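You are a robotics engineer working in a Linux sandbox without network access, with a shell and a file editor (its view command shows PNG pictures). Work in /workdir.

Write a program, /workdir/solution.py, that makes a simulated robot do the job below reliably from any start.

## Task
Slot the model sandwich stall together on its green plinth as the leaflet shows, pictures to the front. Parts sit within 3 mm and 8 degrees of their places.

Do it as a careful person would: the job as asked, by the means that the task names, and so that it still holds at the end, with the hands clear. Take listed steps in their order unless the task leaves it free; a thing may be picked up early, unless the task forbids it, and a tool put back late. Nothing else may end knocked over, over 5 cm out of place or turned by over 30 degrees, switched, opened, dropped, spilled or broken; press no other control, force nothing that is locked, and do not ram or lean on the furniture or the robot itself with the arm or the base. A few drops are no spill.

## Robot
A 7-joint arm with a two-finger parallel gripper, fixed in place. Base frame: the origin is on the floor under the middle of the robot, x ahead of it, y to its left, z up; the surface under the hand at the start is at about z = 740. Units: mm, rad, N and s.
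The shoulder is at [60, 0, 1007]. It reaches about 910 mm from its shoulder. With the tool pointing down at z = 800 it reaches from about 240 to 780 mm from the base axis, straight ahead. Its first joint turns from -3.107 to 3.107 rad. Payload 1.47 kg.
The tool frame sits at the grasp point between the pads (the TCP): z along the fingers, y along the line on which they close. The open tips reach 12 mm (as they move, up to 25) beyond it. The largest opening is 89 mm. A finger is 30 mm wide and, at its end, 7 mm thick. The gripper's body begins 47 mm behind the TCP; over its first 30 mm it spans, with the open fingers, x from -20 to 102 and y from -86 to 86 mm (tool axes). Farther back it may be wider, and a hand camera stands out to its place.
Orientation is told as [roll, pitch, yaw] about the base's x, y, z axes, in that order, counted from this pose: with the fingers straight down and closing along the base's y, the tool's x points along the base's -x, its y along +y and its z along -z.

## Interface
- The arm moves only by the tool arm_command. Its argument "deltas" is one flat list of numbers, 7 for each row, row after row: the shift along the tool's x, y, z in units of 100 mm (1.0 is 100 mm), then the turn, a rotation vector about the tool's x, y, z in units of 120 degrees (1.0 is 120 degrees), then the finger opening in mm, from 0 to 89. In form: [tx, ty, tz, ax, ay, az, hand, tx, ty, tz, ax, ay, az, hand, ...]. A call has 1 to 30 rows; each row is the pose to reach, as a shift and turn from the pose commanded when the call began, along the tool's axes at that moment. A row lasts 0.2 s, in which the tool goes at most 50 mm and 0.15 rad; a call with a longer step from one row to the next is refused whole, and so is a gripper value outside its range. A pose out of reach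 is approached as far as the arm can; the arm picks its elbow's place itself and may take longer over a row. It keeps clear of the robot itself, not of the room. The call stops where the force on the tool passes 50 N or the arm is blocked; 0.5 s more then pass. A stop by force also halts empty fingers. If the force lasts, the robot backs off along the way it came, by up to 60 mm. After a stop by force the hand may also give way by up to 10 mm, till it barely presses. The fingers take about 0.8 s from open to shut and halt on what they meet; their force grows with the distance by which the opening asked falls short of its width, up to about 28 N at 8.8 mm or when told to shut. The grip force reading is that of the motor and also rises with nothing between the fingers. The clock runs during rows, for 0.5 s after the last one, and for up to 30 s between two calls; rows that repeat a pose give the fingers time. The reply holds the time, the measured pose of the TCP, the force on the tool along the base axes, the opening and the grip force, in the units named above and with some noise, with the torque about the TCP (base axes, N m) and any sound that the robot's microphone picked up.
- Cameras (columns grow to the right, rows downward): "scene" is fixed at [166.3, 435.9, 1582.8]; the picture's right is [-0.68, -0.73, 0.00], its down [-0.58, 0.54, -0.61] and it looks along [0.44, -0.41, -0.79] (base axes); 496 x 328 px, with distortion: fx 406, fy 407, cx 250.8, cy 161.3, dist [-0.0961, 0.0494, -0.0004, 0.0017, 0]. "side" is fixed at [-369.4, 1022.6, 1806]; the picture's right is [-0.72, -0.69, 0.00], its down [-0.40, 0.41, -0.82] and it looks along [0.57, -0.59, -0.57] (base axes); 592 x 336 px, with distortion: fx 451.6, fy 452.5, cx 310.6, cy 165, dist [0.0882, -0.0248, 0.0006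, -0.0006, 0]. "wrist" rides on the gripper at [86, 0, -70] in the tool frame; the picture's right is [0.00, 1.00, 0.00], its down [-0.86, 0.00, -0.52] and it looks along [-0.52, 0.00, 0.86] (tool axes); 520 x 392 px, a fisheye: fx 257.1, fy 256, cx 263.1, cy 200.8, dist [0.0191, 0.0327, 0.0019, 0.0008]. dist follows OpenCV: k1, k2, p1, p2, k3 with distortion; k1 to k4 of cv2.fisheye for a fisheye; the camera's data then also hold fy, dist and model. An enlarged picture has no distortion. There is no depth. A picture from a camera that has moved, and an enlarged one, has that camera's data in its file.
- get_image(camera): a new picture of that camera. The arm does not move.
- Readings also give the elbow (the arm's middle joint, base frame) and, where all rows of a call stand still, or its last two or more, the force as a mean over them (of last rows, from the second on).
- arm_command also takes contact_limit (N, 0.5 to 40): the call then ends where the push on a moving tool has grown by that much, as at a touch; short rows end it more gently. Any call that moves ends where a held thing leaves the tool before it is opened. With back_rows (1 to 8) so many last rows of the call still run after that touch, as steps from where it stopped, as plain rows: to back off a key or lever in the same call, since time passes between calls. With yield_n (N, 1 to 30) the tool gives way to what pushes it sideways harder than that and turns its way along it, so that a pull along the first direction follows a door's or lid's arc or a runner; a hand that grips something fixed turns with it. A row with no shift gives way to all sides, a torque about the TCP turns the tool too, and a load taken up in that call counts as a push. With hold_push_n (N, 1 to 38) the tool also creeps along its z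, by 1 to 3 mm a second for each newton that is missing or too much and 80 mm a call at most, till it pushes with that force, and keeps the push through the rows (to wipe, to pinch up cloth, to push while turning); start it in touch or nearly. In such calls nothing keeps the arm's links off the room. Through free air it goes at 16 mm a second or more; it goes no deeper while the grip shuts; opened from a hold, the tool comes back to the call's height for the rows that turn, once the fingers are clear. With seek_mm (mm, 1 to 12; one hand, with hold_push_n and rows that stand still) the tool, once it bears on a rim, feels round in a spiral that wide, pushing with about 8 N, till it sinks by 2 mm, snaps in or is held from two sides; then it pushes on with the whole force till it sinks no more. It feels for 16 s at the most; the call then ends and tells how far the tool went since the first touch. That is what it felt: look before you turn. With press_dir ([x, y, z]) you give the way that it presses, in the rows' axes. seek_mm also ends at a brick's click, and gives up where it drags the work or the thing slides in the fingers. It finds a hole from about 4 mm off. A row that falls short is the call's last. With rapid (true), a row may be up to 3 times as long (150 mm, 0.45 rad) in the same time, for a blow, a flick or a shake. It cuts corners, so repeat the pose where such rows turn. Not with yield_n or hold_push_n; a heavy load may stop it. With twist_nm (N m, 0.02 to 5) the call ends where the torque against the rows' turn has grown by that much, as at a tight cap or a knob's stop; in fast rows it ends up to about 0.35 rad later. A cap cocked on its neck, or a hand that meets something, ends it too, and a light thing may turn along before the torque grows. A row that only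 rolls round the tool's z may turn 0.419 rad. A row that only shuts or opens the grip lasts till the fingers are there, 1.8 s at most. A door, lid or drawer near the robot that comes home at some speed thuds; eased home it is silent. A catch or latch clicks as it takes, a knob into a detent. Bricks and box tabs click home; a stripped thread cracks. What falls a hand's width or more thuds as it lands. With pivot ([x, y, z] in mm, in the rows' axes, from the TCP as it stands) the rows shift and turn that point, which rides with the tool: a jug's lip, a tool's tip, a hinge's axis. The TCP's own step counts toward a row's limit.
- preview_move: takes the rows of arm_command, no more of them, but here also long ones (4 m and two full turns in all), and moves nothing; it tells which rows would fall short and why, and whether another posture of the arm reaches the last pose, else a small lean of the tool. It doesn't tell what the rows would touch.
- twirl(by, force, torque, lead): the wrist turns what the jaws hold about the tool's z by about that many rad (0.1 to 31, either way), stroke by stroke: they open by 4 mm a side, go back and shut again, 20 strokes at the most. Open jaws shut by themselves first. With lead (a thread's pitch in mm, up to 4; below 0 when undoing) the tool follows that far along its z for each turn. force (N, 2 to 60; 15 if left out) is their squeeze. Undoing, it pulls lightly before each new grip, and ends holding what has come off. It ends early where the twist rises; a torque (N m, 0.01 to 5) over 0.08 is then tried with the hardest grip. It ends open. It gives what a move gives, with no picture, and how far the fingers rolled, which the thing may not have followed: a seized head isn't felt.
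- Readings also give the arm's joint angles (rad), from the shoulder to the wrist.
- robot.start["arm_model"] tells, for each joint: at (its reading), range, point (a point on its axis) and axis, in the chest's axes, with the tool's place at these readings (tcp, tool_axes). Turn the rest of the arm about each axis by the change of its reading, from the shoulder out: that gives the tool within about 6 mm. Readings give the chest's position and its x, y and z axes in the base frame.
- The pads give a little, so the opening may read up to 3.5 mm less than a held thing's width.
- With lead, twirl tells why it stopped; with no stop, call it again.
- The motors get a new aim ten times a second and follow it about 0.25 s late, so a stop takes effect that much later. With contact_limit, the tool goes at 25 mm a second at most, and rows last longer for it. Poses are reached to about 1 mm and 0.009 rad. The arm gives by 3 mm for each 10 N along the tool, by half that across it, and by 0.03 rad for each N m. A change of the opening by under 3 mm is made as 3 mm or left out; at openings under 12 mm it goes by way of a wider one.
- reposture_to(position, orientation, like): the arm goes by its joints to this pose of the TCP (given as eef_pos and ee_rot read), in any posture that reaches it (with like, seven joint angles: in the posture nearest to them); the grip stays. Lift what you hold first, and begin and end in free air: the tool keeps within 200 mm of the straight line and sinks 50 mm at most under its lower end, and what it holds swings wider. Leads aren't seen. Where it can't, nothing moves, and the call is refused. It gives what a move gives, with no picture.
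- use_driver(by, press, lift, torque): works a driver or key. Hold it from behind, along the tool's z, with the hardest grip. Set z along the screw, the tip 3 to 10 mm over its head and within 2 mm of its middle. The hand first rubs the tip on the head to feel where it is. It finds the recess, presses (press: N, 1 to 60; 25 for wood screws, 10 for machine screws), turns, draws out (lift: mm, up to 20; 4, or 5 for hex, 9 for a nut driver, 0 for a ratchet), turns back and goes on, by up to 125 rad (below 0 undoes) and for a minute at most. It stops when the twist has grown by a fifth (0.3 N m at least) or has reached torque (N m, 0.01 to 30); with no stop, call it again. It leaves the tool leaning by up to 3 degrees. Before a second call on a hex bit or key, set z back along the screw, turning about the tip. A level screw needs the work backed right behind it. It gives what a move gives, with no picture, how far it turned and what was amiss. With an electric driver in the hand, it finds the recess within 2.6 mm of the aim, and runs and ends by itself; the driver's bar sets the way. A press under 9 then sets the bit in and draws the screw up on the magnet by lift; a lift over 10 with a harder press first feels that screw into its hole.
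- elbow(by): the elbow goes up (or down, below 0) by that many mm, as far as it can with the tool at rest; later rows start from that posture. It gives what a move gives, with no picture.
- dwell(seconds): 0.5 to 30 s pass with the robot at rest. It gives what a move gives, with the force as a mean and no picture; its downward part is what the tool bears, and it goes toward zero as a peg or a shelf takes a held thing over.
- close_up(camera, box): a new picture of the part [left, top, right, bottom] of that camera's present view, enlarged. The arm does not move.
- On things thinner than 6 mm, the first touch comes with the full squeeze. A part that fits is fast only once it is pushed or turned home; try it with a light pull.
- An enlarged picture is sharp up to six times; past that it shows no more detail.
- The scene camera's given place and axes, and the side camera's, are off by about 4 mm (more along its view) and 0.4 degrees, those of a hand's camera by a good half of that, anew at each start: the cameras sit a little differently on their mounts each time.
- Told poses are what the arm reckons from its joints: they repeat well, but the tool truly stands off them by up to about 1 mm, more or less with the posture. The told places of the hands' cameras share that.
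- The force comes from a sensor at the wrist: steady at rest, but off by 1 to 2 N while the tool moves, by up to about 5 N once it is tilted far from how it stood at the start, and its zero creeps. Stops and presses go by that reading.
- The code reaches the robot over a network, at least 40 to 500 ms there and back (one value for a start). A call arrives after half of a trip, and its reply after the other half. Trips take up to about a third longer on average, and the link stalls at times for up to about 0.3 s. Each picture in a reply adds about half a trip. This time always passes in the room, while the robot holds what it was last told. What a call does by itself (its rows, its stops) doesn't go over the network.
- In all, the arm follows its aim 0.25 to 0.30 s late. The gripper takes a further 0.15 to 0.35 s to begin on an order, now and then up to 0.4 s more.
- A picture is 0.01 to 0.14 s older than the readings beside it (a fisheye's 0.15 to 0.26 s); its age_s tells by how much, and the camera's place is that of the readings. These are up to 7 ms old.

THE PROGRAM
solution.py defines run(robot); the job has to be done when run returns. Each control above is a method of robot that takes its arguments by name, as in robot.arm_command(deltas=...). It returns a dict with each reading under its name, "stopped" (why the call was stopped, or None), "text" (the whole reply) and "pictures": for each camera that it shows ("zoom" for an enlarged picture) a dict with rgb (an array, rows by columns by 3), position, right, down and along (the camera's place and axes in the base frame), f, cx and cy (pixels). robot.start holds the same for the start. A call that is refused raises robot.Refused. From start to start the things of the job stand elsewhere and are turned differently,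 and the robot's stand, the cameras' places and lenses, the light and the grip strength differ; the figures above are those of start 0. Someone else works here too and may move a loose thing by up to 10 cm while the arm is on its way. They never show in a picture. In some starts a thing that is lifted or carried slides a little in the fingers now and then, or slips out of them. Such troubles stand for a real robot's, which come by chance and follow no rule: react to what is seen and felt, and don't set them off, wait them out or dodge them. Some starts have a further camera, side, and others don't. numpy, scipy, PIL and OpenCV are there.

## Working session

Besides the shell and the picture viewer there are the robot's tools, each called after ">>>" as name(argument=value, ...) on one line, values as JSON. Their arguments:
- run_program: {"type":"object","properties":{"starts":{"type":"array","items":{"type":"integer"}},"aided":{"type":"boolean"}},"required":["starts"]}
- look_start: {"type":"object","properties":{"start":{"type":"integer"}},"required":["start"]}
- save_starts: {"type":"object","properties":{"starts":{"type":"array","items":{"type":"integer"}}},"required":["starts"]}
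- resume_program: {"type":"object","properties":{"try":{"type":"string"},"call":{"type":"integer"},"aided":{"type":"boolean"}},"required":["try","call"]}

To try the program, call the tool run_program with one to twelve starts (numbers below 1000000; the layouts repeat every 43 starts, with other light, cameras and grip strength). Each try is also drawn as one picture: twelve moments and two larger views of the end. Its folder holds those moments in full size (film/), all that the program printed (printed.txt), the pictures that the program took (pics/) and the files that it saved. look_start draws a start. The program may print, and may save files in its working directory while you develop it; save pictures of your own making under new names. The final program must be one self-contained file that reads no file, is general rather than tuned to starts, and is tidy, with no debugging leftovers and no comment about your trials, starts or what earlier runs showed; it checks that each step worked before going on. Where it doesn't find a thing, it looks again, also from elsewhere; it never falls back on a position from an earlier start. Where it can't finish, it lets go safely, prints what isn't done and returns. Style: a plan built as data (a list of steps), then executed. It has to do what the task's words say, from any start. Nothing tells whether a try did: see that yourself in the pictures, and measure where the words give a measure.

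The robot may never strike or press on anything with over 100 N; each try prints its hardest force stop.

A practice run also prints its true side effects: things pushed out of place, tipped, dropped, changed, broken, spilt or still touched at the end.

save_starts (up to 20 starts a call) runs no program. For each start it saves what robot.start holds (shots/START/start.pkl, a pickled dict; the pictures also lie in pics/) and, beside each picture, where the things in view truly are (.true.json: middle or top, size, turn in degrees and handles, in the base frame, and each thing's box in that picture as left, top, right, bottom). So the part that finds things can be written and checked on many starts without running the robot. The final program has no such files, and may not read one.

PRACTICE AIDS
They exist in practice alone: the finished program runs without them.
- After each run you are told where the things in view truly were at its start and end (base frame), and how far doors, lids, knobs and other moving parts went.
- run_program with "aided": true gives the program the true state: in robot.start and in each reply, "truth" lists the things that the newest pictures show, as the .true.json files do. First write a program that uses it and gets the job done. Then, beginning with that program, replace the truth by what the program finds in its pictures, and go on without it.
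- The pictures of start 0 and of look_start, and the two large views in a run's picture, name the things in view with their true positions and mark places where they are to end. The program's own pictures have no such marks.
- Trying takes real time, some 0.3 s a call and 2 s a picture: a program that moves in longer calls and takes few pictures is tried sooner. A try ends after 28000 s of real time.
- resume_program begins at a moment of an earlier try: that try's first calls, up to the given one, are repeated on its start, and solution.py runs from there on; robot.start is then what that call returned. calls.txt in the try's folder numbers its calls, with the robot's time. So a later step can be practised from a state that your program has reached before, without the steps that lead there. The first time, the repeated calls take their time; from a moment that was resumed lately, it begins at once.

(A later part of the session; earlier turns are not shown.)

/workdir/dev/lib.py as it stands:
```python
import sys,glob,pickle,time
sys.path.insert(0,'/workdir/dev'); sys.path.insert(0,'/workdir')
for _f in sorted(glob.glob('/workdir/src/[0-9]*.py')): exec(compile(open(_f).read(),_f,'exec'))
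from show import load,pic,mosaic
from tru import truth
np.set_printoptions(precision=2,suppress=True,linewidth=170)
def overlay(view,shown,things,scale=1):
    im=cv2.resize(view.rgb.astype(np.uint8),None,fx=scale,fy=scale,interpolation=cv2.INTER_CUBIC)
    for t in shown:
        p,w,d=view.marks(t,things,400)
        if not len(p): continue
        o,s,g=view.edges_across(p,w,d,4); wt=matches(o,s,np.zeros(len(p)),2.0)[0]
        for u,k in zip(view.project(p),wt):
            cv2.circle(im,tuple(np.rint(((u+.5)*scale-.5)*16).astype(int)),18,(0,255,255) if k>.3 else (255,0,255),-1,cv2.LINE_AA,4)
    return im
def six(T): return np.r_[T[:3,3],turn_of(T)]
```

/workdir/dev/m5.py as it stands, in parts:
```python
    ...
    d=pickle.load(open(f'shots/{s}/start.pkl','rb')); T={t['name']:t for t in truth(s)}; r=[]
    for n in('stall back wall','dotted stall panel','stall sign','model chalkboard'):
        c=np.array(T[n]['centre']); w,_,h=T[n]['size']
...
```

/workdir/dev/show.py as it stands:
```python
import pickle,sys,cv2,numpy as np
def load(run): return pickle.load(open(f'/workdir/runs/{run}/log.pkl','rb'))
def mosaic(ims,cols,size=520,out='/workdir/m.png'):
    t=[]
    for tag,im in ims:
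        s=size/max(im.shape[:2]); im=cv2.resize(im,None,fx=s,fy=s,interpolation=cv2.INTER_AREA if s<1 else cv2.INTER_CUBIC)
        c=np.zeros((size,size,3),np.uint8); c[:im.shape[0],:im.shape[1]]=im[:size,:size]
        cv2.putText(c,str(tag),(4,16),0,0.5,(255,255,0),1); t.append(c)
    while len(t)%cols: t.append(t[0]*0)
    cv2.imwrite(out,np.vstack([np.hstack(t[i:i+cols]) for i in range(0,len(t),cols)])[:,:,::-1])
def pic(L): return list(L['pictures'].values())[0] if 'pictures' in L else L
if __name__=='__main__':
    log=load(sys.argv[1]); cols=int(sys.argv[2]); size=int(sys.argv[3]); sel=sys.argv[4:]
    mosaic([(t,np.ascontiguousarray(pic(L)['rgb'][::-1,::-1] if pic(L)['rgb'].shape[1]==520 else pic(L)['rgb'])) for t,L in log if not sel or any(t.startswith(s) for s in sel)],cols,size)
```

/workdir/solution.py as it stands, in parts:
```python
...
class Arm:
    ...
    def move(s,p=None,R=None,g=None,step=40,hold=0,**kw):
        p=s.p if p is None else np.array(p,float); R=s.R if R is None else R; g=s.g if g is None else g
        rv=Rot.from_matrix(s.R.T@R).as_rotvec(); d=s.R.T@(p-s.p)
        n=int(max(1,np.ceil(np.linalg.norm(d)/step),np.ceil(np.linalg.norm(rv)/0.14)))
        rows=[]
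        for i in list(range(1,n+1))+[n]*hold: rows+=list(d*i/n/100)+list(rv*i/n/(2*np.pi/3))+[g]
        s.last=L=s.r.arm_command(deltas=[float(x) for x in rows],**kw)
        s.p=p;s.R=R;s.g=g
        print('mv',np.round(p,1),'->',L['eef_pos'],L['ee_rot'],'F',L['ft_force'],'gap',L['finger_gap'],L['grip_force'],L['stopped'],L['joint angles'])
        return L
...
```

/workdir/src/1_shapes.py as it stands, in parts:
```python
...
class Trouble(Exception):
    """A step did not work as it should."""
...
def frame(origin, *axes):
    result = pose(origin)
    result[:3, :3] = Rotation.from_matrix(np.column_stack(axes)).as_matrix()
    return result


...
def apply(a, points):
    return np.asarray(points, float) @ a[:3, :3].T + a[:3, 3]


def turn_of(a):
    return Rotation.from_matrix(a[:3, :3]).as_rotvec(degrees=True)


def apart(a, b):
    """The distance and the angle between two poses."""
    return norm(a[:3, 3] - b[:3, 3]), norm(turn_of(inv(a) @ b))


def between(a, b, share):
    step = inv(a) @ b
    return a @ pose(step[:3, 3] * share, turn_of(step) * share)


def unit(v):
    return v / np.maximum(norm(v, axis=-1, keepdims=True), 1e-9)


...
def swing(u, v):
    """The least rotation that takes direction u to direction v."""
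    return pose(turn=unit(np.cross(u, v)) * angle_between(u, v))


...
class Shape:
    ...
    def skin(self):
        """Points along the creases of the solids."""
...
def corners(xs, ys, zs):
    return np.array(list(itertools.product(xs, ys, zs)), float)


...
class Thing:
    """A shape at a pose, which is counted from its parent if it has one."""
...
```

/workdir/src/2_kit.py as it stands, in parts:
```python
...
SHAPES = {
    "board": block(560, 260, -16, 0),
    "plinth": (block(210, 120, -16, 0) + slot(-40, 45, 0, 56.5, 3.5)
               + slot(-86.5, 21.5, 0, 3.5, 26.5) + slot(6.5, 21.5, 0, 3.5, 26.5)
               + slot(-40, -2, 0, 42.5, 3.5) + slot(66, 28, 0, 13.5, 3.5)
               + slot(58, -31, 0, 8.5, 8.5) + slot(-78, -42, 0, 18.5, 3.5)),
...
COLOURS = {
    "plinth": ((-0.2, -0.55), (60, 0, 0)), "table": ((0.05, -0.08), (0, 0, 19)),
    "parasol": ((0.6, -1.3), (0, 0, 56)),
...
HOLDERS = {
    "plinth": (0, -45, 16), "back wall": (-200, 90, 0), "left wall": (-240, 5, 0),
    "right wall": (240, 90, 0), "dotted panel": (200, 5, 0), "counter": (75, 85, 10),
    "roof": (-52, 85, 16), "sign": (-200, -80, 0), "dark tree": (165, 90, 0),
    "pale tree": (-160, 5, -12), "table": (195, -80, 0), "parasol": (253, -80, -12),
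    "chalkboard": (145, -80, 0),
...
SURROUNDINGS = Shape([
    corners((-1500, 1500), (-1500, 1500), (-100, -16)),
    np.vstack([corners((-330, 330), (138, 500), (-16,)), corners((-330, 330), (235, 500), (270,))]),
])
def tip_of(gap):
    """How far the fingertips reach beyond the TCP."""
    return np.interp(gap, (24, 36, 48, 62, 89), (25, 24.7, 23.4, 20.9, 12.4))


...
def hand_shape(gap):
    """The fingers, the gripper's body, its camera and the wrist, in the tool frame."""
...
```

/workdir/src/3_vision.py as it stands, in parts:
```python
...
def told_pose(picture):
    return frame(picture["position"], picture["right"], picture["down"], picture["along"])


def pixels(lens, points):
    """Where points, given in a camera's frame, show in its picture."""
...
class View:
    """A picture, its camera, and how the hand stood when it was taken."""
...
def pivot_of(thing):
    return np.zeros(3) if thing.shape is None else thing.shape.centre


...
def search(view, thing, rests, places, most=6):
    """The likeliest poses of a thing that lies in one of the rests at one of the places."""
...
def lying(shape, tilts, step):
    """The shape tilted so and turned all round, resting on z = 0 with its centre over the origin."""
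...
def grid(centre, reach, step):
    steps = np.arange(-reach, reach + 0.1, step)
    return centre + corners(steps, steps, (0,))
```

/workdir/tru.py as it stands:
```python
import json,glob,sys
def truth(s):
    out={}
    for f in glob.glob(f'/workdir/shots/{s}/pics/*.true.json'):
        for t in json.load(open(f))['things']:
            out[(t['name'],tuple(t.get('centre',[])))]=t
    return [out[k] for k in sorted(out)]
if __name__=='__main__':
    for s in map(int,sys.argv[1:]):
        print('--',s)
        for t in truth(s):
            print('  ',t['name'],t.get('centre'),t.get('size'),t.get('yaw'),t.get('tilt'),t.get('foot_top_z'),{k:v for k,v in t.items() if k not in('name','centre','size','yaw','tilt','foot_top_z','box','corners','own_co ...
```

```bash
cd /workdir/src && sed -i 's/"plinth": ((-0.2, -0.55)/"plinth": ((-0.13, -0.5)/' 2_kit.py && cat > 4_arm.py <<'E'


# ---------------------------------------------------------------- the arm

DOWN = ry(180)


class Chain:
    """The arm's joints, as its model tells them."""

    def __init__(self, start):
        model = start["arm_model"]
        chest = frame(start["chest position"], *start["chest axes"])
        self.zero = np.array(model["at"])
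        self.points = apply(chest, model["point"])
        self.axes = unit(np.array(model["axis"]) @ chest[:3, :3].T)
        self.tool = chest @ frame(model["tcp"], *model["tool_axes"])
        self.low, self.high = (np.array(model["range"]) + (0.15, -0.15)).T
        self.low[[3, 5]] = 0.62, 0.25

    def forward(self, joints):
        """The tool's pose, and a point on each joint's axis with that axis."""
        where, points, axes = np.eye(4), [], []
        for point, axis, angle in zip(self.points, self.axes, np.degrees(joints - self.zero)):
            points.append(apply(where, point))
            axes.append(where[:3, :3] @ axis)
            joint = pose(turn=axis * angle)
            joint[:3, 3] = point - joint[:3, :3] @ point
            where = where @ joint
        return where @ self.tool, np.array(points), np.array(axes)

    def solve(self, goal):
        """Joint angles for a tool pose, with the elbow up and well within range, or None."""
        heading = np.arctan2(*(goal[1::-1, 3] - self.points[0, 1::-1]))
        upright = swing(goal[:3, 2], -UP) @ goal
        roll = (heading - np.arctan2(upright[1, 0], upright[0, 0]) + np.pi) % (2 * np.pi) - np.pi
        joints = np.array([heading, 0.4, 0, 1.5, 0, 1.2, roll])
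        for _ in range(30):
            joints = np.clip(joints, self.low, self.high)
            tool, points, axes = self.forward(joints)
            miss = np.r_[goal[:3, 3] - tool[:3, 3], 300 * np.radians(turn_of(goal @ inv(tool)))]
            if norm(miss) < 0.2:
                return joints
            slopes = np.vstack([np.cross(axes, tool[:3, 3] - points).T, 300 * axes.T])
            slopes[:, 2] = 0
            step = np.linalg.solve(slopes.T @ slopes + 30 * np.eye(7), slopes.T @ miss)
            joints = joints + step * min(1.0, 0.5 / abs(step).max())
        return None


class Arm:
    """Moves the hand, and keeps the thing that stands for it where the hand is."""

    def __init__(self, robot):
        self.robot, self.chain = robot, Chain(robot.start)
        self.hand = Thing("hand")
        self.trim = np.eye(4)
        self.read(robot.start)
        self.opening = min(89.0, self.gap)
        self.lenses = robot.start["pictures"]
        self.cameras = {name: Thing(name, local=told_pose(lens))
                        for name, lens in self.lenses.items()}
        self.mount = inv(self.chain.tool) @ self.cameras["wrist"].local
        self.cameras["wrist"] = Thing("wrist", local=self.mount, parent=self.hand)

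    @property
    def pose(self):
        return self.hand.local

    def read(self, reply):
        self.told = pose(reply["eef_pos"])
        self.told[:3, :3] = Rotation.from_euler("xyz", reply["ee_rot"]).as_matrix() @ DOWN[:3, :3]
        self.hand.local = self.told @ self.trim
        self.gap = float(reply["finger_gap"])
        self.hand.shape = hand_shape(round(2 * self.gap) / 2)
        self.joints = np.array(reply["joint angles"], float)
        self.force = np.array(reply["ft_force"], float)
        self.stopped = reply["stopped"]

    def follow(self, path, rest=2, **options):
        """Runs through the poses and rests at the last; tells whether nothing stopped that."""
        path = list(path) + [path[-1]] * rest
        while path:
            back, deltas = inv(self.pose), []
            while path and len(deltas) < 7 * 30 and norm(turn_of(back @ path[0])) < 165:
                step = back @ path.pop(0)
                deltas += [*step[:3, 3] / 100, *turn_of(step) / 120, self.opening]
            self.read(self.robot.arm_command(deltas=[float(d) for d in deltas], **options))
            if self.stopped:
                return False
        return True

    def line(self, goal, step=12.0, **options):
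        """Goes straight to a pose, by that many mm a row."""
        distance, angle = apart(self.pose, goal)
        count = int(np.ceil(max(distance / step, angle / 5, 1)))
        return self.follow([between(self.pose, goal, (k + 1) / count) for k in range(count)],
                           **options)

    def shift(self, by, **options):
        return self.line(pose(by) @ self.pose, **options)

    def fingers(self, opening):
        self.opening = float(np.clip(opening, 0, 89))
        self.follow([self.pose], rest=3)

    def look(self, points, camera="wrist"):
        """An enlarged picture that takes in the points."""
        lens = self.lenses[camera]
        spots = pixels(lens, apply(inv(self.cameras[camera].pose), points))
        size = np.array(lens["rgb"].shape[1::-1])
        low, high = np.clip(spots.min(0), 0, size), np.clip(spots.max(0), 0, size)
        half = np.minimum(max(*(high - low) / 2, size[0] / 12), size / 2)
        middle = np.clip((low + high) / 2, half, size - half)
        box = [int(round(v)) for v in (*(middle - half), *(middle + half))]
        picture = self.robot.close_up(camera=camera, box=box)["pictures"]["zoom"]
        if camera == "wrist":
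            self.hand.local = told_pose(picture) @ inv(self.mount)
            self.trim = inv(self.told) @ self.hand.local
        return View(picture, self.cameras[camera], self.hand)


class Room:
    """Tells how much room the hand and its load have among things that stand still."""

    def __init__(self, things):
        self.obstacles = [(thing.shape, thing.pose) for thing in things]

    def around(self, shape, where, enough):
        least = enough
        for other, place in self.obstacles:
            there = inv(place) @ where
            if shape.distance(apply(inv(there), [other.centre]))[0] - other.radius < least:
                least = min(least, other.distance(apply(there, shape.skin)).min(),
                            shape.distance(apply(inv(there), other.skin)).min())
                if least < -1:
                    break
        return least

    def left(self, where, gap, load=None, enough=40.0):
        """The least distance to a thing, with the hand at this pose and opening."""
        least = self.around(hand_shape(round(gap)), where, enough)
        if load is not None and least > -1:
            least = self.around(load.shape, where @ load.local, least)
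        return least


def raised(chain, where, height):
    """Joint angles for the pose lifted to that height, and drawn in as far as that takes."""
    inward = -unit(where[:3, 3] * (1, 1, 0))
    for draw in range(0, 200, 30):
        joints = chain.solve(pose(UP * max(0, height - where[2, 3]) + draw * inward) @ where)
        if joints is not None:
            return joints
    return None


def rows_through(chain, stops, room, gap, load):
    """Rows along straight lines in joint space, shorter near things, or None if too near."""
    ends = [chain.forward(joints)[0] for joints in (stops[0], stops[-1])]
    tight = [min(4.0, room.left(end, gap, load)) - 1.0 for end in ends]
    rows = [ends[0]]
    for a, b in zip(stops, stops[1:]):
        share = 0.0
        pace = max(np.multiply(apart(chain.forward(a)[0], chain.forward(b)[0]), (1.2, 6)).max(),
                   300 * abs(b - a).max(), 1e-6)
        free = room.left(rows[-1], gap, load)
        while share < 1:
            share = min(1.0, share + np.clip(1.1 * free, 7, 40) / pace)
            rows.append(chain.forward(a + share * (b - a))[0])
            free = room.left(rows[-1], gap, load)
            if free < min(14, *(t + 0.2 * apart(rows[-1], end)[0] for t, end in zip(tight, ends))):
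                return None
    return rows[1:]


def route(arm, goal, room, gap, load):
    """Rows that take the hand to the goal over whatever is in the way, or None."""
    joints = arm.chain.solve(goal)
    if joints is None:
        return None
    low = min(arm.pose[2, 3], goal[2, 3])
    for rise in (0, 40, 80, 130, 190, 250):
        stops = [raised(arm.chain, end, low + rise) for end in (arm.pose, goal)
                 if rise and end[2, 3] < low + rise]
        if all(stop is not None for stop in stops):
            rows = rows_through(arm.chain, [arm.joints, *stops, joints], room, gap, load)
            if rows:
                return evened([arm.pose, *rows[:-1], goal])
    return None


def evened(path):
    """The path after its first pose, with no step too long for a row."""
    rows = []
    for a, b in zip(path, path[1:]):
        count = int(np.ceil(max(*np.divide(apart(a, b), (45, 8)), 1)))
        rows += [between(a, b, (k + 1) / count) for k in range(count)]
    return rows
E
cat > 5_plan.py <<'E'


# ---------------------------------------------------------------- the plan

@dataclass(frozen=True)
class Step:
    """One picture of the leaflet."""
    part: str
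    onto: tuple         # the things that take it
    place: tuple        # where it ends, in the plinth's frame
    turns: tuple        # the ways it may face
    depth: float        # how far it slides in
    aside: tuple        # where it waits for a look at both halves of the joint
    holds: tuple        # where the pads may take it: (x, z, width), the best first
    play: tuple = (1.5, 0.3)    # how far off along its x and y it still goes in


ANY = tuple(range(0, 360, 15))
PLAN = [
    Step("back wall", ("plinth",), (-40, 45, 0), (0,), 10, (0, -9, 8),
         ((0, 60, 3), (15, 60, 3), (-15, 60, 3))),
    Step("left wall", ("plinth",), (-86.5, 21.5, 0), (-90, 90), 10, (-13, -4, 8), ((0, 63, 3),)),
    Step("right wall", ("plinth",), (6.5, 21.5, 0), (90, -90), 10, (13, -4, 8), ((0, 63, 3),)),
    Step("dotted panel", ("plinth",), (-40, -2, 0), (0,), 10, (0, -10, 8),
         ((0, 24, 3), (0, 28, 3), (0, 32, 3))),
    Step("counter", ("dotted panel",), (-40, -2, 32), (0,), 6, (0, -24, 8), ((0, 5, 24),)),
    Step("roof", ("left wall", "right wall"), (-40, 17.5, 74), (0,), 6, (0, -45, 14),
         ((0, 13, 13),), (0.6, 1.5)),
    Step("sign", ("roof",), (-40, 17.5, 87.5), (0,), 10, (0, -10, 8), ((0, 20, 3),)),
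    Step("dark tree", ("plinth",), (66, 28, 0), (0,), 10, (0, -9, 8), ((0, 44, 3), (0, 52, 3))),
    Step("pale tree", ("dark tree",), (66, 28, 0), (90, -90), 72, (0, -14, 6),
         ((20.5, 50, 3), (-20.5, 50, 3)), (0.5, 0.8)),
    Step("table", ("plinth",), (58, -31, 0), ANY, 10, (0, -26, 10),
         ((0, 23, 34), (0, 1.5, 22)), (1.0, 1.0)),
    Step("parasol", ("table",), (58, -31, 15), ANY, 12, (0, -12, 8), ((0, 56, 46),), (1.5, 1.5)),
    Step("chalkboard", ("plinth",), (-78, -42, 0), (0,), 10, (0, -9, 8),
         ((0, 28, 3), (0, 35, 3))),
]

# The height on each thing at which it takes another part.
MOUTHS = {"plinth": 0, "dotted panel": 38, "left wall": 80, "right wall": 80, "roof": 13.5,
          "dark tree": 50, "table": 27}
E
cat > 6_job.py <<'E'


# ---------------------------------------------------------------- the job

def spread(*sigmas):
    return np.array(sigmas, float)


def surround(thing, margin):
    """Points that take in a thing with a margin round it."""
    points = apply(thing.pose, np.vstack(thing.shape.solids))
    return (points[:, None] + margin * np.vstack([np.eye(3), -np.eye(3)])).reshape(-1, 3)


def viewpoint(point, yaw, lean, distance):
    """The hand's pose from which its camera sees the point from that side, clear of the fingers."""
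    ahead = np.array([86, 0, -70]) + distance * np.array([-0.26, 0, 0.966])
    return pose(point) @ rz(yaw) @ ry(-lean) @ DOWN @ pose(-ahead)


@dataclass
class Grip:
    """Where the hand is in the frame of the part that it holds, and how wide that is."""
    hand: np.ndarray
    width: float
    cost: float

    @property
    def opening(self):
        return self.width + (11 if self.width < 20 else 13)


def grips_for(step):
    """The ways to hold a part, the plainest first."""
    round_part = bool(SHAPES[step.part].profile)
    tilts = range(0, 181, 10) if round_part else range(-50, 51, 5)
    grips = []
    for (rank, (x, z, width)), tilt, flip in itertools.product(enumerate(step.holds), tilts, (0, 180)):
        for inset in (8, 5.5) if round_part else (8,):
            hand = at(x, 0, z) @ ry(tilt) @ rz(flip) @ DOWN @ at(0, 0, inset - tip_of(width))
            grips.append(Grip(hand, width, abs(tilt) + 12 * rank + 4 * (8 - inset)))
    return sorted(grips, key=lambda grip: grip.cost)


class Job:
    def __init__(self, robot):
        self.arm = Arm(robot)
        self.hand, self.wrist = self.arm.hand, self.arm.cameras["wrist"]
        self.things = {name: Thing(name, shape) for name, shape in SHAPES.items()}
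        self.board, self.plinth = self.things["board"], self.things["plinth"]
        self.fixtures = [Thing("surroundings", SURROUNDINGS, np.eye(4), self.board)]
        self.places = {"plinth": np.eye(4)}
        self.held = None

    # ------------------------------------------------------------ moving about

    def present(self):
        return [thing for thing in self.things.values() if thing.local is not None]

    def room(self, without=None):
        standing = [t for t in self.present() if t is not self.held and t is not without]
        return Room(self.fixtures * (self.board.local is not None) + standing)

    def travel(self, goal, opening=None):
        """Takes the hand to the goal; tells whether there was a way."""
        arm = self.arm
        rows = route(arm, goal, self.room(), max(arm.gap, opening or 0), self.held)
        if rows is None:
            return False
        if opening is not None:
            arm.opening = opening
        for _ in range(2):
            if not arm.follow(rows):
                raise Trouble(f"the arm was stopped on its way ({arm.stopped})")
            distance, angle = apart(arm.pose, goal)
            if distance < 3 and angle < 1.5:
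                return True
            rows = route(arm, goal, self.room(), arm.gap, self.held) or [arm.pose]
        raise Trouble("the arm fell short of its goal")

    def go_and_see(self, point, distance, yaws=(180, -90, 90), lean=0, opening=None):
        """Takes the camera to where it sees the point, from the first side that it can."""
        room, turn = self.room(), self.arm.pose[:3, 0]
        for (far, tilt), yaw in itertools.product(((0, 0), (60, 0), (0, 15), (60, 30)), yaws):
            goal = viewpoint(point, yaw, lean + tilt, distance + far)
            if room.left(goal, opening or self.arm.gap, self.held) > 12 and self.travel(goal, opening):
                return yaw
        raise Trouble("there is no place to look from")

    # ------------------------------------------------------------ seeing

    def fit(self, views, shown, free):
        return fit(views, shown, free, [self.hand, *self.present()])

    def survey(self):
        """Finds the plinth and the board, and learns how the hand's camera sits."""
        arm, plinth = self.arm, self.plinth
        scene = View(arm.lenses["scene"], arm.cameras["scene"], self.hand)
        ahead = np.array([550, 0, BENCH + 16])
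        guesses = search(scene, plinth, lying(plinth.shape, [0], 8), grid(ahead, 400, 6), 2)
        for point in [g[:3, 3] for g in guesses] + [ahead + (0, y, 0) for y in (0, 300, -300)]:
            self.go_and_see(point, 300, (-90, 90), opening=30)
            view = arm.look(grid(point, 170, 170))
            places = grid(np.r_[point[:2], BENCH + 16], 170, 5)
            for plinth.local in search(view, plinth, lying(plinth.shape, [0], 5), places, 3):
                self.fit([view], [plinth], {plinth: spread(6, 6, 12, 0, 0, 3)})
                if self.fit([view], [plinth], {plinth: spread(2, 2, 2, 0.5, 0.5, 1)}) > 0.75:
                    return self.calibrate()
            plinth.local = None
        raise Trouble("the plinth was not found")

    def calibrate(self):
        arm, plinth, board = self.arm, self.plinth, self.board
        fingers = arm.look(apply(arm.pose, corners((15,), (-32, 32), (-10, 32))))
        self.fit([fingers], [self.hand], {self.wrist: spread(2, 2, 2, 0.1, 0.1, 0.1)})
        plinth.local = swing(plinth.local[:3, 2], UP)[..., :] @ plinth.local if False else upright(plinth.local)
        board.put(plinth.pose @ inv(at(*HOLDERS["plinth"])))
        for name, place in HOLDERS.items():
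            if name != "plinth":
                self.things[name].put(at(*place), None)
                self.things[name].parent = board
        views = []
        for yaw in (-90, 180, 90):
            self.go_and_see(plinth.pose[:3, 3], 230, (yaw,))
            views.append(arm.look(surround(plinth, 12)))
            self.fit(views[-1:], [plinth], {plinth: spread(3, 3, 3, 0, 0, 1)})
            self.fit(views + [fingers], [plinth, self.hand],
                     {plinth: spread(2, 2, 2, 0, 0, 0.5), self.wrist: spread(1, 1, 1, 0.3, 0.3, 0.3)})
        board.put(plinth.pose @ inv(at(*HOLDERS["plinth"])))
        return views

    # ------------------------------------------------------------ choosing a grip

    def goal_of(self, step, turn):
        """Where the part is to end, given how the things that take it stand."""
        ideal, actual = [], []
        for name in step.onto:
            mouth = [(x, 0, MOUTHS[name]) for x in (-10, 10)]
            ideal += list(apply(self.places[name], mouth))
            actual += list(apply(inv(self.plinth.pose) @ self.things[name].pose, mouth))
        ideal, actual = (np.array(points)[:, :2] @ (1, 1j) for points in (ideal, actual))
        yaw = np.angle(((actual - actual.mean()) * np.conj(ideal - ideal.mean())).sum())
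        middle = actual.mean() + (complex(*step.place[:2]) - ideal.mean()) * np.exp(1j * yaw)
        local = at(middle.real, middle.imag, step.place[2]) @ rz(np.degrees(yaw) + turn)
        return upright(self.plinth.pose @ local)

    def suits(self, room, where, grip, lift, margin):
        """Whether the open hand has room at this pose and can go up from it."""
        return (where[2, 2] < -0.3
                and room.left(where, grip.opening, enough=margin + 1) > margin
                and room.left(pose(UP * lift / 2) @ where, grip.opening, enough=margin + 1) > margin
                and all(self.arm.chain.solve(pose(UP * z) @ where) is not None for z in (lift, 0)))

    def choose(self, step, part, goals, lift):
        """A grip on the part as it lies with which it can be put at one of the goals."""
        room, own = self.room(without=part), Room([Thing("", part.shape, np.eye(4))])
        rolls = sorted(ANY, key=lambda a: abs((part.pose @ rz(a))[2, 1])) if part.shape.profile else [0]
        for margin, grip in itertools.product((5.0, 2.0), grips_for(step)):
            if own.left(grip.hand, grip.opening, enough=3) < 2.5:
                continue
            ends = (goal @ grip.hand for goal in goals)
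            starts = (part.pose @ rz(roll) for roll in rolls)
            start = next((s for s in starts if self.suits(room, s @ grip.hand, grip, 20, margin)), None)
            if start is not None and any(self.suits(room, end, grip, lift, margin) for end in ends):
                part.put(start)
                return grip
        return None

    # ------------------------------------------------------------ taking

    def pick(self, part, grip):
        arm = self.arm
        hover = part.pose @ grip.hand @ at(0, 0, -40)
        if not any(self.travel(goal, grip.opening) for goal in
                   (hover, pose(UP * 35) @ part.pose @ grip.hand)):
            raise Trouble(f"there is no way to the {part.name}")
        view = arm.look(surround(part, 8))
        quality = self.fit([view], [part], {part: spread(1, 1, 0.4, 1, 0.3, 0.5)})
        if quality < 0.5:
            raise Trouble(f"the {part.name} is not where it was")
        goal = part.pose @ grip.hand
        if not arm.line(between(goal, arm.pose, 0.12), contact_limit=5) or not arm.line(goal, contact_limit=5):
            raise Trouble(f"the fingers met something on their way to the {part.name}")
        arm.fingers(0)
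        if abs(arm.gap - grip.width + 1) > 2.4:
            raise Trouble(f"the fingers did not close on the {part.name}")
        part.put(part.pose, self.hand)
        part.local = pinched(part, grip)
        self.held = part
        arm.shift(UP * 20, step=4)

    # ------------------------------------------------------------ fitting

    def seat(self, step, part, grip):
        arm, room = self.arm, self.room()
        onto = [self.things[name] for name in step.onto]
        for margin, turn in itertools.product((5.0, 2.0, 0.5), step.turns):
            goal = self.goal_of(step, turn)
            wait = pose(self.plinth.pose[:3, :3] @ step.aside + UP * step.depth) @ goal
            if (self.suits(room, goal @ inv(part.local), grip, step.depth + 8, margin)
                    and self.travel(wait @ inv(part.local))):
                break
        else:
            raise Trouble(f"there is no way to the {part.name}'s place")
        self.sight(step, part, onto, turn)
        self.feel_in(step, part, turn)
        self.places[part.name] = at(*step.place) @ rz(turn)
        self.release(part, grip, self.plinth.pose @ self.places[part.name], self.plinth)

    def sight(self, step, part, onto, turn):
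        """Measures the held part and what takes it in one picture."""
        arm, plinth = self.arm, self.plinth
        mouth = self.goal_of(step, turn) @ at(0, 0, step.depth)
        points = np.vstack([surround(part, 6), apply(mouth, part.shape.skin)])
        view = arm.look(points)
        self.fit([view], [plinth], {plinth: spread(1.5, 1.5, 0.5, 0, 0, 0.7)})
        for thing in onto:
            if thing is not plinth:
                self.fit([view], [thing], {thing: spread(0.6, 0.6, 0.2, 0.7, 0.3, 0.4)})
        self.fit([view], [part], {part: spread(0.7, 0.4, 0.7, 0.3, 0.7, 0.3)})

    def feel_in(self, step, part, turn):
        """Lowers the part at the likeliest spot, again and again, till it slides home."""
        arm, goal = self.arm, self.goal_of(step, turn)
        lead = part.shape.skin[:, 2].min() if step.depth < 20 else 36
        spots = corners(np.arange(-3, 3.01, 0.1), np.arange(-3, 3.01, 0.1), (0,))[:, :2]
        chance = 1 / (1 + ((spots / (0.6, 0.4)) ** 2).sum(1)) ** 2.5
        height = step.depth + 2.5

        def offset():
            return apply(inv(goal) @ part.pose, (0, 0, lead)) - (0, 0, lead)

        def window(spot):
            return 1 / (1 + (((spots - spot) / step.play) ** 6).sum(-1))

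        for _ in range(14):
            trials = spots[np.argsort(-chance)[:200]]
            best = trials[np.argmax(window(trials[:, None]) @ chance)]
            for _ in range(4):
                wanted = goal @ at(*best, height) @ inv(part.local)
                if apart(arm.pose, wanted)[1] < 0.35:
                    arm.shift(goal[:3, :3] @ (np.r_[best, height] - offset()), step=4)
                else:
                    arm.line(wanted, step=4)
                if window(offset()[:2]) @ chance > 0.7 * window(best) @ chance:
                    break
            arm.shift(-UP * (offset()[2] + 3), step=2.5, contact_limit=4, rest=0)
            if offset()[2] < 2:
                return
            chance *= 1 - 0.9 * window(offset()[:2])
            height = offset()[2] + 2.5
            arm.shift(UP * 2.5, rest=0)
        raise Trouble(f"the {part.name} does not go in")

    def release(self, part, grip, where, parent):
        arm = self.arm
        arm.fingers(grip.opening)
        self.held = None
        part.put(where, parent)
        room = self.room()
        ways = [-arm.pose[:3, 2], UP]
        way = max(ways, key=lambda w: min(room.left(pose(w * d) @ arm.pose, arm.gap) for d in (10, 20, 35)))
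        arm.shift(way * 35, step=7)

    def do(self, step):
        part = self.things[step.part]
        grip = self.choose(step, part, [self.goal_of(step, turn) for turn in step.turns], step.depth + 8)
        if grip is None:
            raise Trouble(f"there is no way to hold the {part.name}")
        self.pick(part, grip)
        self.seat(step, part, grip)


BENCH = 740.0


def upright(where):
    result = swing(where[:3, 2], UP) @ where
    result[:3, 3] = where[:3, 3]
    return result


def pinched(part, grip):
    """The held part's pose in the hand once the pads have centred and squared it."""
    local = part.local
    point = apply(grip.hand, (0, 0, tip_of(grip.width) - 8))
    spot = apply(local, point) * (1, 0, 1)
    across = local[:3, :3] @ grip.hand[:3, 1]
    if part.shape.profile:
        squared = swing(local[:3, 2], local[:3, 2] * (1, 0, 1)) @ local
    else:
        squared = swing(across, np.array([0, 1.0, 0])) @ local
    return pose(spot - apply(squared, point)) @ squared


def run(robot):
    job = Job(robot)
    job.survey()
    for step in PLAN:
        job.do(step)
        print("fitted:", step.part)
E
cd /workdir && cat > dev/wrap.py <<'E'


# ======== development wrapper (never in the final file)
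import pickle as _pk, time as _tm, traceback as _tb
np.set_printoptions(precision=2, suppress=True, linewidth=200)
_LOG = []; _S = {'n': 0, 't': 0}
def _six(T): return np.r_[T[:3, 3], turn_of(T)]
def _p(*a):
    with open('trace.txt', 'a') as f: print(f"[{_S['n']} {_S['t']:.0f}]", *a, file=f)
def _snap(things, view): return {t.name: view.where(t).copy() for t in things if t.local is not None}
_fit0 = fit
def fit(views, shown, free, things):
    before = {t: t.local.copy() for t in free}
    pre = [(_snap(things + [v.camera], v)) for v in views]
    q = _fit0(views, shown, free, things)
    k = len(_LOG)
    _LOG.append(dict(views=[v.idx for v in views], shown=[t.name for t in shown], free={t.name: s for t, s in free.items()},
                     pre=pre, post=[_snap(things + [v.camera], v) for v in views], q=q, call=_S['n']))
    _p(f"  fit#{k} v{[v.idx for v in views]} q={q:.2f}", *[f"{t.name}:{_six(inv(pose(pivot_of(t))) @ inv(before[t]) @ t.local @ pose(pivot_of(t)))}" for t in free])
    return q
_VIEWS = []
_vi = View.__init__
def _vinit(self, picture, camera, hand):
    _vi(self, picture, camera, hand); self.idx = len(_VIEWS)
    _VIEWS.append(dict(lens=dict(picture), camera=camera.name, campose=camera.pose.copy(), hand=hand.pose.copy(), gap=_S.get('gap', 89)))
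View.__init__ = _vinit
class _Robot:
    def __init__(s, r): s.r = r; s.start = r.start; s.Refused = r.Refused
    def __getattr__(s, name):
        f = getattr(s.r, name)
        def call(**k):
            _S['n'] += 1; L = f(**k)
            if 'time' in L: _S['t'] = L['time']
            if 'truth' in L and L['truth']: _S['truth'] = L['truth']
            if 'eef_pos' in L:
                _S['gap'] = L['finger_gap']; d = k.get('deltas', [0] * 7)
                _p(name[:7], len(d) // 7, {a: b for a, b in k.items() if a != 'deltas'} or '', np.array(L['eef_pos']), np.degrees(L['ee_rot']).round(1), 'F', np.array(L['ft_force']), 'g', L['finger_gap'], L['grip_force'], 'j', np.array(L['joint angles']), L['stopped'] or '',
                   ' | '.join(l for l in L['text'].split('\n') if not l.startswith(('time', 'eef', 'ee_', 'ft_', 'moment', 'finger_', 'grip_', 'joint', 'elbow', 'chest'))))
            return L
        return call
def _trace(cls, name, show):
    f = getattr(cls, name)
    def g(self, *a, **k):
        _p('>>', name, *[getattr(x, 'part', getattr(x, 'name', '')) for x in a][:1]); t0 = _tm.process_time()
        r = f(self, *a, **k)
        if show: _p('<<', name, show(self, r, *a), f'cpu {_tm.process_time() - t0:.1f}')
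        return r
    setattr(cls, name, g)
_trace(Job, 'calibrate', lambda s, r: (_six(inv(s.arm.mount) @ s.wrist.local), _six(s.plinth.pose)))
_trace(Job, 'choose', lambda s, r, *a: r and (_six(r.hand @ DOWN), r.width))
for _n in ('pick', 'seat', 'release'): _trace(Job, _n, None)
_ji = Job.__init__
def _jinit(self, robot): _ji(self, robot); _S['job'] = self
Job.__init__ = _jinit
_fi = Job.feel_in
def _feel(self, step, part, turn, *a):
    goal = self.goal_of(step, turn); rd = self.arm.read
    lead = part.shape.skin[:, 2].min() if step.depth < 20 else 36
    def read(L): rd(L); _p('    off', _six(at(0, 0, -lead) @ inv(goal) @ part.pose @ at(0, 0, lead)))
    self.arm.read = read
    try: return _fi(self, step, part, turn, *a)
    finally: del self.arm.read
Job.feel_in = _feel
_run0 = run
def run(robot):
    try: _run0(_Robot(robot))
    except BaseException: print(_tb.format_exc()[-900:]); _p(_tb.format_exc())
    finally:
        _pk.dump(dict(fits=_LOG, views=_VIEWS), open('log.pkl', 'wb')); print('calls', _S['n'], 'time', _S['t'], 'pics', len(_VIEWS), 'cpu', round(_tm.process_time()))
E
cat > build.sh <<'E'
#!/bin/bash
# ./build.sh [final | extra.py]
cd /workdir; cat src/[0-9]*.py > solution.py
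if [ "$1" != final ]; then [ -n "$1" ] && cat "$1" >> solution.py; cat dev/wrap.py >> solution.py; fi
python3 -c "import ast;ast.parse(open('/workdir/solution.py').read())" && wc -l solution.py
E
chmod +x build.sh; sed -i 's/        plinth.local = swing(plinth.local\[:3, 2\], UP).*/        plinth.local = upright(plinth.local)/' src/6_job.py; ./build.sh
cat > dev/sim.py <<'E'
# kinematic dry run: no pictures, fits are skipped
from lib import *
import copy
class Fake:
    class Refused(Exception): pass
    def __init__(s,n):
        s.start=pickle.load(open(f'/workdir/shots/{n}/start.pkl','rb')); s.ch=Chain(s.start); s.T=s.ch.tool.copy(); s.g=89; s.q=np.array(s.start['joint angles']); s.rows=0; s.calls=0; s.width=0
    def arm_command(s,deltas,**k):
        d=np.array(deltas).reshape(-1,7); assert len(d)<=30; s.rows+=len(d); s.calls+=1
        P=[s.T]+[s.T@pose(r[:3]*100,r[3:6]*120) for r in d]
        for a,b in zip(P,P[1:]): x,y=apart(a,b); assert x<50 and y<8.59,(x,y)
        s.T=P[-1]; s.g=max(d[-1,6],s.width if d[-1,6]<s.width else 0); q=s.ch.solve(s.T)
        if q is None: print('   (no ik)',six(s.T@DOWN))
        else: s.q=q
        return {'eef_pos':s.T[:3,3],'ee_rot':Rotation.from_matrix((s.T@DOWN)[:3,:3]).as_euler('xyz'),'finger_gap':s.g,'joint angles':s.q,'ft_force':[0,0,0],'stopped':None,'grip_force':0}
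def setup(n):
    r=Fake(n); j=Job(r); tr={t['name']:t for t in truth(n)}; c=tr['model chalkboard']['centre']
    j.board.put(at(c[0]+80,c[1]+145,756)@rz(-90))
    for k,p in HOLDERS.items(): j.things[k].put(j.board.pose@at(*p),None if k=='plinth' else j.board)
    j.fit=lambda *a,**k:1.0; j.arm.look=lambda *a,**k:None
    return r,j
if __name__=='__main__':
  for n in map(int,sys.argv[1:]):
    r,j=setup(n); print('== start',n,j.board.pose[:2,3]); pk=j.pick
    def pick(part,grip):
        r.width=grip.width; print(part.name,'grip',six(grip.hand@DOWN).round(0),'pick',six(part.pose@grip.hand@DOWN).round(0),end=' '); pk(part,grip)
    j.pick=pick; rl=j.release
    def release(*a): print('place',six(r.T@DOWN).round(0),'room',round(j.room().left(r.T,a[1].opening),1),end=' '); rl(*a)
    j.release=release
    for st in PLAN:
        t0=time.time(); r0=r.rows
        try: j.do(st)
        except Trouble as e: print('TROUBLE',e); break
        print('rows',r.rows-r0,'cpu',round(time.time()-t0,1))
E
cd dev && python3 sim.py 2 29
```

```text
1263 solution.py
== start 2 [595.  65.]
back wall grip [-0.  0. 77.  0. -0.  0.] pick [685. 265. 833.  -0.  -0. -90.] place [595. 105. 846.  -0.   0. -90.] room 40.0 rows 114 cpu 0.4
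left wall grip [-0.  0. 80.  0. -0.  0.] pick [600. 305. 836.  -0.  -0. -90.] place [ 572.  152.  849.   -0.    0. -180.] room 6.5 rows 94 cpu 0.6
right wall grip [-0.  0. 80.  0. -0.  0.] pick [ 685. -175.  836.   -0.   -0.  -90.] TROUBLE there is no way to the right wall's place
== start 29 [645. 215.]
back wall grip [12.  0. 72.  0. 45.  0.] pick [735. 403. 828.  35.  35. -85.] place [645. 243. 841.  35.  35. -85.] room 35.2 rows 125 cpu 1.3
left wall grip [ 4.  0. 79.  0. 15.  0.] pick [650. 451. 835.  12.  12. -89.] place [626. 302. 848.   0.  15.  -0.] room 1.8 rows 88 cpu 1.2
right wall grip [-0.  0. 80.  0. -0.  0.] pick [735. -25. 836.  -0.  -0. -90.] TROUBLE there is no way to the right wall's place
```

```bash
cd /workdir/dev && cat > s2.py <<'E'
import lib
from sim import *
r,j=setup(2); pk=j.pick
def pick(part,grip): r.width=grip.width; pk(part,grip)
j.pick=pick
for st in PLAN[:2]: j.do(st)
st=PLAN[2]; part=j.things[st.part]; g=j.choose(st,part,[j.goal_of(st,t) for t in st.turns],18); j.pick(part,g)
room=j.room()
for t in st.turns:
    goal=j.goal_of(st,t); wait=pose(j.plinth.pose[:3,:3]@st.aside+UP*st.depth)@goal@inv(part.local)
    print(t,six(wait@DOWN),j.suits(room,goal@inv(part.local),g,18,2),j.arm.chain.solve(wait),room.left(wait,3,part),[round(room.left(pose(UP*z)@wait,3,part),1) for z in(10,20,40,60,80)],room.left(j.arm.pose,3,part),[round(room.left(pose(UP*z)@j.arm.pose,3,part),1) for z in(10,20,40,60,80)])
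E
python3 s2.py
```

```text
90 [567.5  45.5 870.    0.   -0.    0. ] False None 8.0 [np.float64(10.0), np.float64(10.0), np.float64(10.0), np.float64(10.0), np.float64(15.0)] 10.0 [np.float64(20.0), np.float64(29.3), np.float64(30.0), np.float64(32.0), np.float64(38.7)]
-90 [ 567.5   45.5  870.    -0.    -0.  -180. ] True [ 0.09  0.24  0.    2.03 -0.    0.87  0.09] 8.0 [np.float64(10.0), np.float64(10.0), np.float64(10.0), np.float64(10.0), np.float64(15.0)] 10.0 [np.float64(20.0), np.float64(29.3), np.float64(30.0), np.float64(32.0), np.float64(38.7)]
```

```bash
cd /workdir && python3 - <<'E'
s=open('src/4_arm.py').read()
s=s.replace("def rows_through(chain, stops, room, gap, load):","def rows_through(chain, stops, room, gap, load, margin):")
s=s.replace("if free < min(14, *(t + 0.2 * apart(rows[-1], end)[0] for t, end in zip(tight, ends))):","near = (t + margin / 70 * apart(rows[-1], end)[0] for t, end in zip(tight, ends))\n            if free < min(margin, *near):")
s=s.replace("    for rise in (0, 40, 80, 130, 190, 250):","    for margin, rise in itertools.product((16, 7), (0, 40, 80, 130, 190, 250)):")
s=s.replace("room, gap, load)\n            if rows:","room, gap, load, margin)\n            if rows:")
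open('src/4_arm.py','w').write(s)
E
cd dev && python3 sim.py 2 29 11
```

```text
== start 2 [595.  65.]
back wall grip [-0.  0. 77.  0. -0.  0.] pick [685. 265. 833.  -0.  -0. -90.] place [595. 105. 846.  -0.   0. -90.] room 40.0 rows 114 cpu 0.4
left wall grip [-0.  0. 80.  0. -0.  0.] pick [600. 305. 836.  -0.  -0. -90.] place [ 572.  151.  849.   -0.    0. -180.] room 6.5 rows 87 cpu 0.8
right wall grip [-0.  0. 80.  0. -0.  0.] pick [ 685. -175.  836.   -0.   -0.  -90.] place [ 572.   58.  849.   -0.   -0. -180.] room 6.5 rows 98 cpu 0.9
dotted panel grip [-0.  0. 49.  0. -0.  0.] pick [ 600. -135.  805.   -0.   -0.  -90.] TROUBLE there is no way to the dotted panel's place
== start 29 [645. 215.]
back wall grip [12.  0. 72.  0. 45.  0.] pick [735. 403. 828.  35.  35. -85.] place [645. 243. 841.  35.  35. -85.] room 35.2 rows 125 cpu 1.5
left wall grip [ 4.  0. 79.  0. 15.  0.] pick [650. 451. 835.  12.  12. -89.] place [ 617.  302.  848.   23.   -0. -178.] room 5.5 rows 92 cpu 1.0
right wall grip [-0.  0. 80.  0. -0.  0.] pick [735. -25. 836.  -0.  -0. -90.] place [622. 208. 849.   0.  -0.   0.] room 6.5 rows 107 cpu 0.9
dotted panel grip [-0.  0. 49.  0. -0.  0.] pick [650.  15. 805.  -0.  -0. -90.] place [598. 255. 818.  -0.  -0. -90.] room 1.6 rows 91 cpu 2.0
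counter grip [-0.  0. 22.  0. -0.  0.] pick [730. 140. 788.  -0.  -0. -90.] place [598. 255. 823.  -0.  -0. -90.] room 2.2 rows 79 cpu 0.7
TROUBLE there is no way to hold the roof
== start 11 [645.  15.]
back wall grip [-0.  0. 77.  0. -0.  0.] pick [735. 215. 833.  -0.  -0. -90.] place [645.  55. 846.  -0.  -0. -90.] room 40.0 rows 77 cpu 0.4
left wall grip [-0.  0. 80.  0. -0.  0.] pick [650. 255. 836.  -0.  -0. -90.] place [ 622.  101.  849.   -0.    0. -180.] room 6.5 rows 86 cpu 0.7
right wall grip [-0.  0. 80.  0. -0.  0.] pick [ 735. -225.  836.   -0.   -0.  -90.] TROUBLE there is no way to the right wall
```

```bash
cd /workdir && python3 - <<'E'
s=open('src/6_job.py').read()
s=s.replace("own.left(grip.hand, grip.opening, enough=3) < 2.5","own.left(grip.hand, grip.opening, enough=3) < 1.5")
s=s.replace("self.suits(room, s @ grip.hand, grip, 20, margin)","self.suits(room, s @ grip.hand, grip, 32, margin)")
s=s.replace("(hover, pose(UP * 35) @ part.pose @ grip.hand)","(hover, pose(UP * 32) @ part.pose @ grip.hand)")
open('src/6_job.py','w').write(s)
E
cd dev; sed -i 's/PLAN\[:2\]/PLAN[:3]/; s/PLAN\[2\]/PLAN[3]/; s/room=j.room()/room=j.room(); print(six(g.hand@DOWN),six(part.local), room.left(j.goal_of(st,0)@g.hand,14),room.left(j.goal_of(st,0)@inv(part.local),14))/' s2.py; python3 s2.py
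```

```text
[-0.  0. 49.  0. -0.  0.] [   0.    0.   49.    0. -180.   -0.] 4.5625 4.5625
0 [538. 105. 839.  -0.  -0. -90.] True [ 0.22  0.24  0.    2.14 -0.    0.76 -1.35] 8.0 [np.float64(11.0), np.float64(11.0), np.float64(11.0), np.float64(11.0), np.float64(24.0)] 10.0 [np.float64(20.0), np.float64(30.0), 40.0, 40.0, 40.0]
```

```bash
cd /workdir/dev; cat >> s2.py <<'E'
ch=j.arm.chain
for rise in (80,130,190):
    stops=[raised(ch,e,j.arm.pose[2,3]+rise) for e in (j.arm.pose,wait)]; S=[j.arm.joints,*stops,ch.solve(wait)]
    print(rise,[[round(float(room.left(ch.forward(a+(b-a)*t)[0],3,part))) for t in np.linspace(0,1,12)] for a,b in zip(S,S[1:])])
print(route(j.arm,wait,room,3,part) is None)
E
python3 s2.py;  python3 sim.py 2 29 11 | cut -c1-170
```

```text
[-0.  0. 49.  0. -0.  0.] [   0.    0.   49.    0. -180.   -0.] 4.5625 4.5625
0 [538. 105. 839.  -0.  -0. -90.] True [ 0.22  0.24  0.    2.14 -0.    0.76 -1.35] 8.0 [np.float64(11.0), np.float64(11.0), np.float64(11.0), np.float64(11.0), np.float64(24.0)] 10.0 [np.float64(20.0), np.float64(30.0), 40.0, 40.0, 40.0]
80 [[10, 17, 24, 32, 39, 40, 40, 40, 40, 40, 40, 40], [40, 40, 40, 40, 40, 28, 6, 5, -1, 1, 5, 11], [11, 11, 10, 10, 10, 10, 10, 10, 10, 10, 11, 8]]
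130 [[10, 21, 33, 40, 40, 40, 40, 40, 40, 40, 40, 40], [40, 40, 40, 40, 40, 40, 40, 40, 40, 40, 40, 40], [40, 39, 28, 23, 17, 7, 7, 7, 8, 9, 10, 8]]
190 [[10, 26, 40, 40, 40, 40, 40, 40, 40, 40, 40, 40], [40, 40, 40, 40, 40, 40, 40, 40, 40, 40, 40, 40], [40, 40, 40, 40, 39, 27, 16, 6, 3, 5, 8, 8]]
True
== start 2 [595.  65.]
back wall grip [-0.  0. 77.  0. -0.  0.] pick [685. 265. 833.  -0.  -0. -90.] place [595. 105. 846.  -0.   0. -90.] room 40.0 rows 114 cpu 0.3
left wall grip [-0.  0. 80.  0. -0.  0.] pick [600. 305. 836.  -0.  -0. -90.] place [ 572.  151.  849.   -0.    0. -180.] room 6.5 rows 87 cpu 0.6
right wall grip [-0.  0. 80.  0. -0.  0.] pick [ 685. -175.  836.   -0.   -0.  -90.] place [ 572.   58.  849.   -0.   -0. -180.] room 6.5 rows 98 cpu 0.7
dotted panel grip [-0.  0. 49.  0. -0.  0.] pick [ 600. -135.  805.   -0.   -0.  -90.] TROUBLE there is no way to the dotted panel's place
== start 29 [645. 215.]
back wall grip [12.  0. 72.  0. 45.  0.] pick [735. 403. 828.  35.  35. -85.] place [645. 243. 841.  35.  35. -85.] room 35.2 rows 125 cpu 1.6
left wall grip [ 4.  0. 79.  0. 15.  0.] pick [650. 451. 835.  12.  12. -89.] place [ 617.  302.  848.   23.   -0. -178.] room 5.5 rows 92 cpu 0.8
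right wall grip [-0.  0. 80.  0. -0.  0.] pick [735. -25. 836.  -0.  -0. -90.] place [622. 208. 849.   0.  -0.   0.] room 6.5 rows 107 cpu 0.9
dotted panel grip [-0.  0. 49.  0. -0.  0.] pick [650.  15. 805.  -0.  -0. -90.] place [598. 255. 818.  -0.  -0. -90.] room 1.6 rows 91 cpu 2.1
counter grip [-0.  0. 22.  0. -0.  0.] pick [730. 140. 788.  -0.  -0. -90.] place [598. 255. 823.  -0.  -0. -90.] room 2.2 rows 79 cpu 0.7
TROUBLE there is no way to hold the roof
== start 11 [645.  15.]
back wall grip [-0.  0. 77.  0. -0.  0.] pick [735. 215. 833.  -0.  -0. -90.] place [645.  55. 846.  -0.  -0. -90.] room 40.0 rows 77 cpu 0.4
left wall grip [-0.  0. 80.  0. -0.  0.] pick [650. 255. 836.  -0.  -0. -90.] place [ 622.  101.  849.   -0.    0. -180.] room 6.5 rows 86 cpu 0.8
right wall grip [-0.  0. 80.  0. -0.  0.] pick [ 735. -225.  836.   -0.   -0.  -90.] place [622.   8. 849.   0.   0. 180.] room 6.5 rows 99 cpu 0.5
dotted panel grip [-0.  0. 49.  0. -0.  0.] pick [ 650. -185.  805.   -0.   -0.  -90.] place [598.  55. 818.  -0.  -0. -90.] room 1.6 rows 92 cpu 2.1
counter grip [-0.  0. 22.  0. -0.  0.] pick [730. -60. 788.  -0.  -0. -90.] place [598.  55. 823.  -0.  -0. -90.] room 2.2 rows 81 cpu 0.5
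roof grip [-0.  0. 30.  0. -0.  0.] pick [730.  67. 802.  -0.  -0. -90.] place [618.  55. 873.  -0.  -0. -90.] room 7.5 rows 84 cpu 0.3
sign grip [-0.  0. 37.  0. -0.  0.] pick [565. 215. 793.  -0.  -0. -90.] place [618.  55. 894.  -0.  -0. -90.] room 9.0 rows 68 cpu 0.3
dark tree grip [-0.  0. 61.  0. -0.  0.] pick [ 735. -150.  817.   -0.   -0.  -90.] place [628. -51. 830.  -0.  -0. -90.] room 3.5 rows 71 cpu 0.3
pale tree grip [20.  0. 67.  0. -0.  0.] pick [650. 154. 811.  -0.  -0. -90.] place [608. -51. 836.   0.  -0. 180.] room 3.5 rows 116 cpu 1.7
table grip [-0.  0. 40.  0. -0.  0.] pick [ 565. -180.  796.   -0.   -0.  -90.] place [569. -43. 809.  -0.  -0.  15.] room 6.8 rows 119 cpu 0.6
parasol grip [-0.  0. 72.  0. -0.  0.] pick [ 565. -238.  816.   -0.   -0.  -90.] place [569. -43. 856.  -0.  -0. -90.] room 5.2 rows 108 cpu 0.5
TROUBLE there is no way to hold the chalkboard
```

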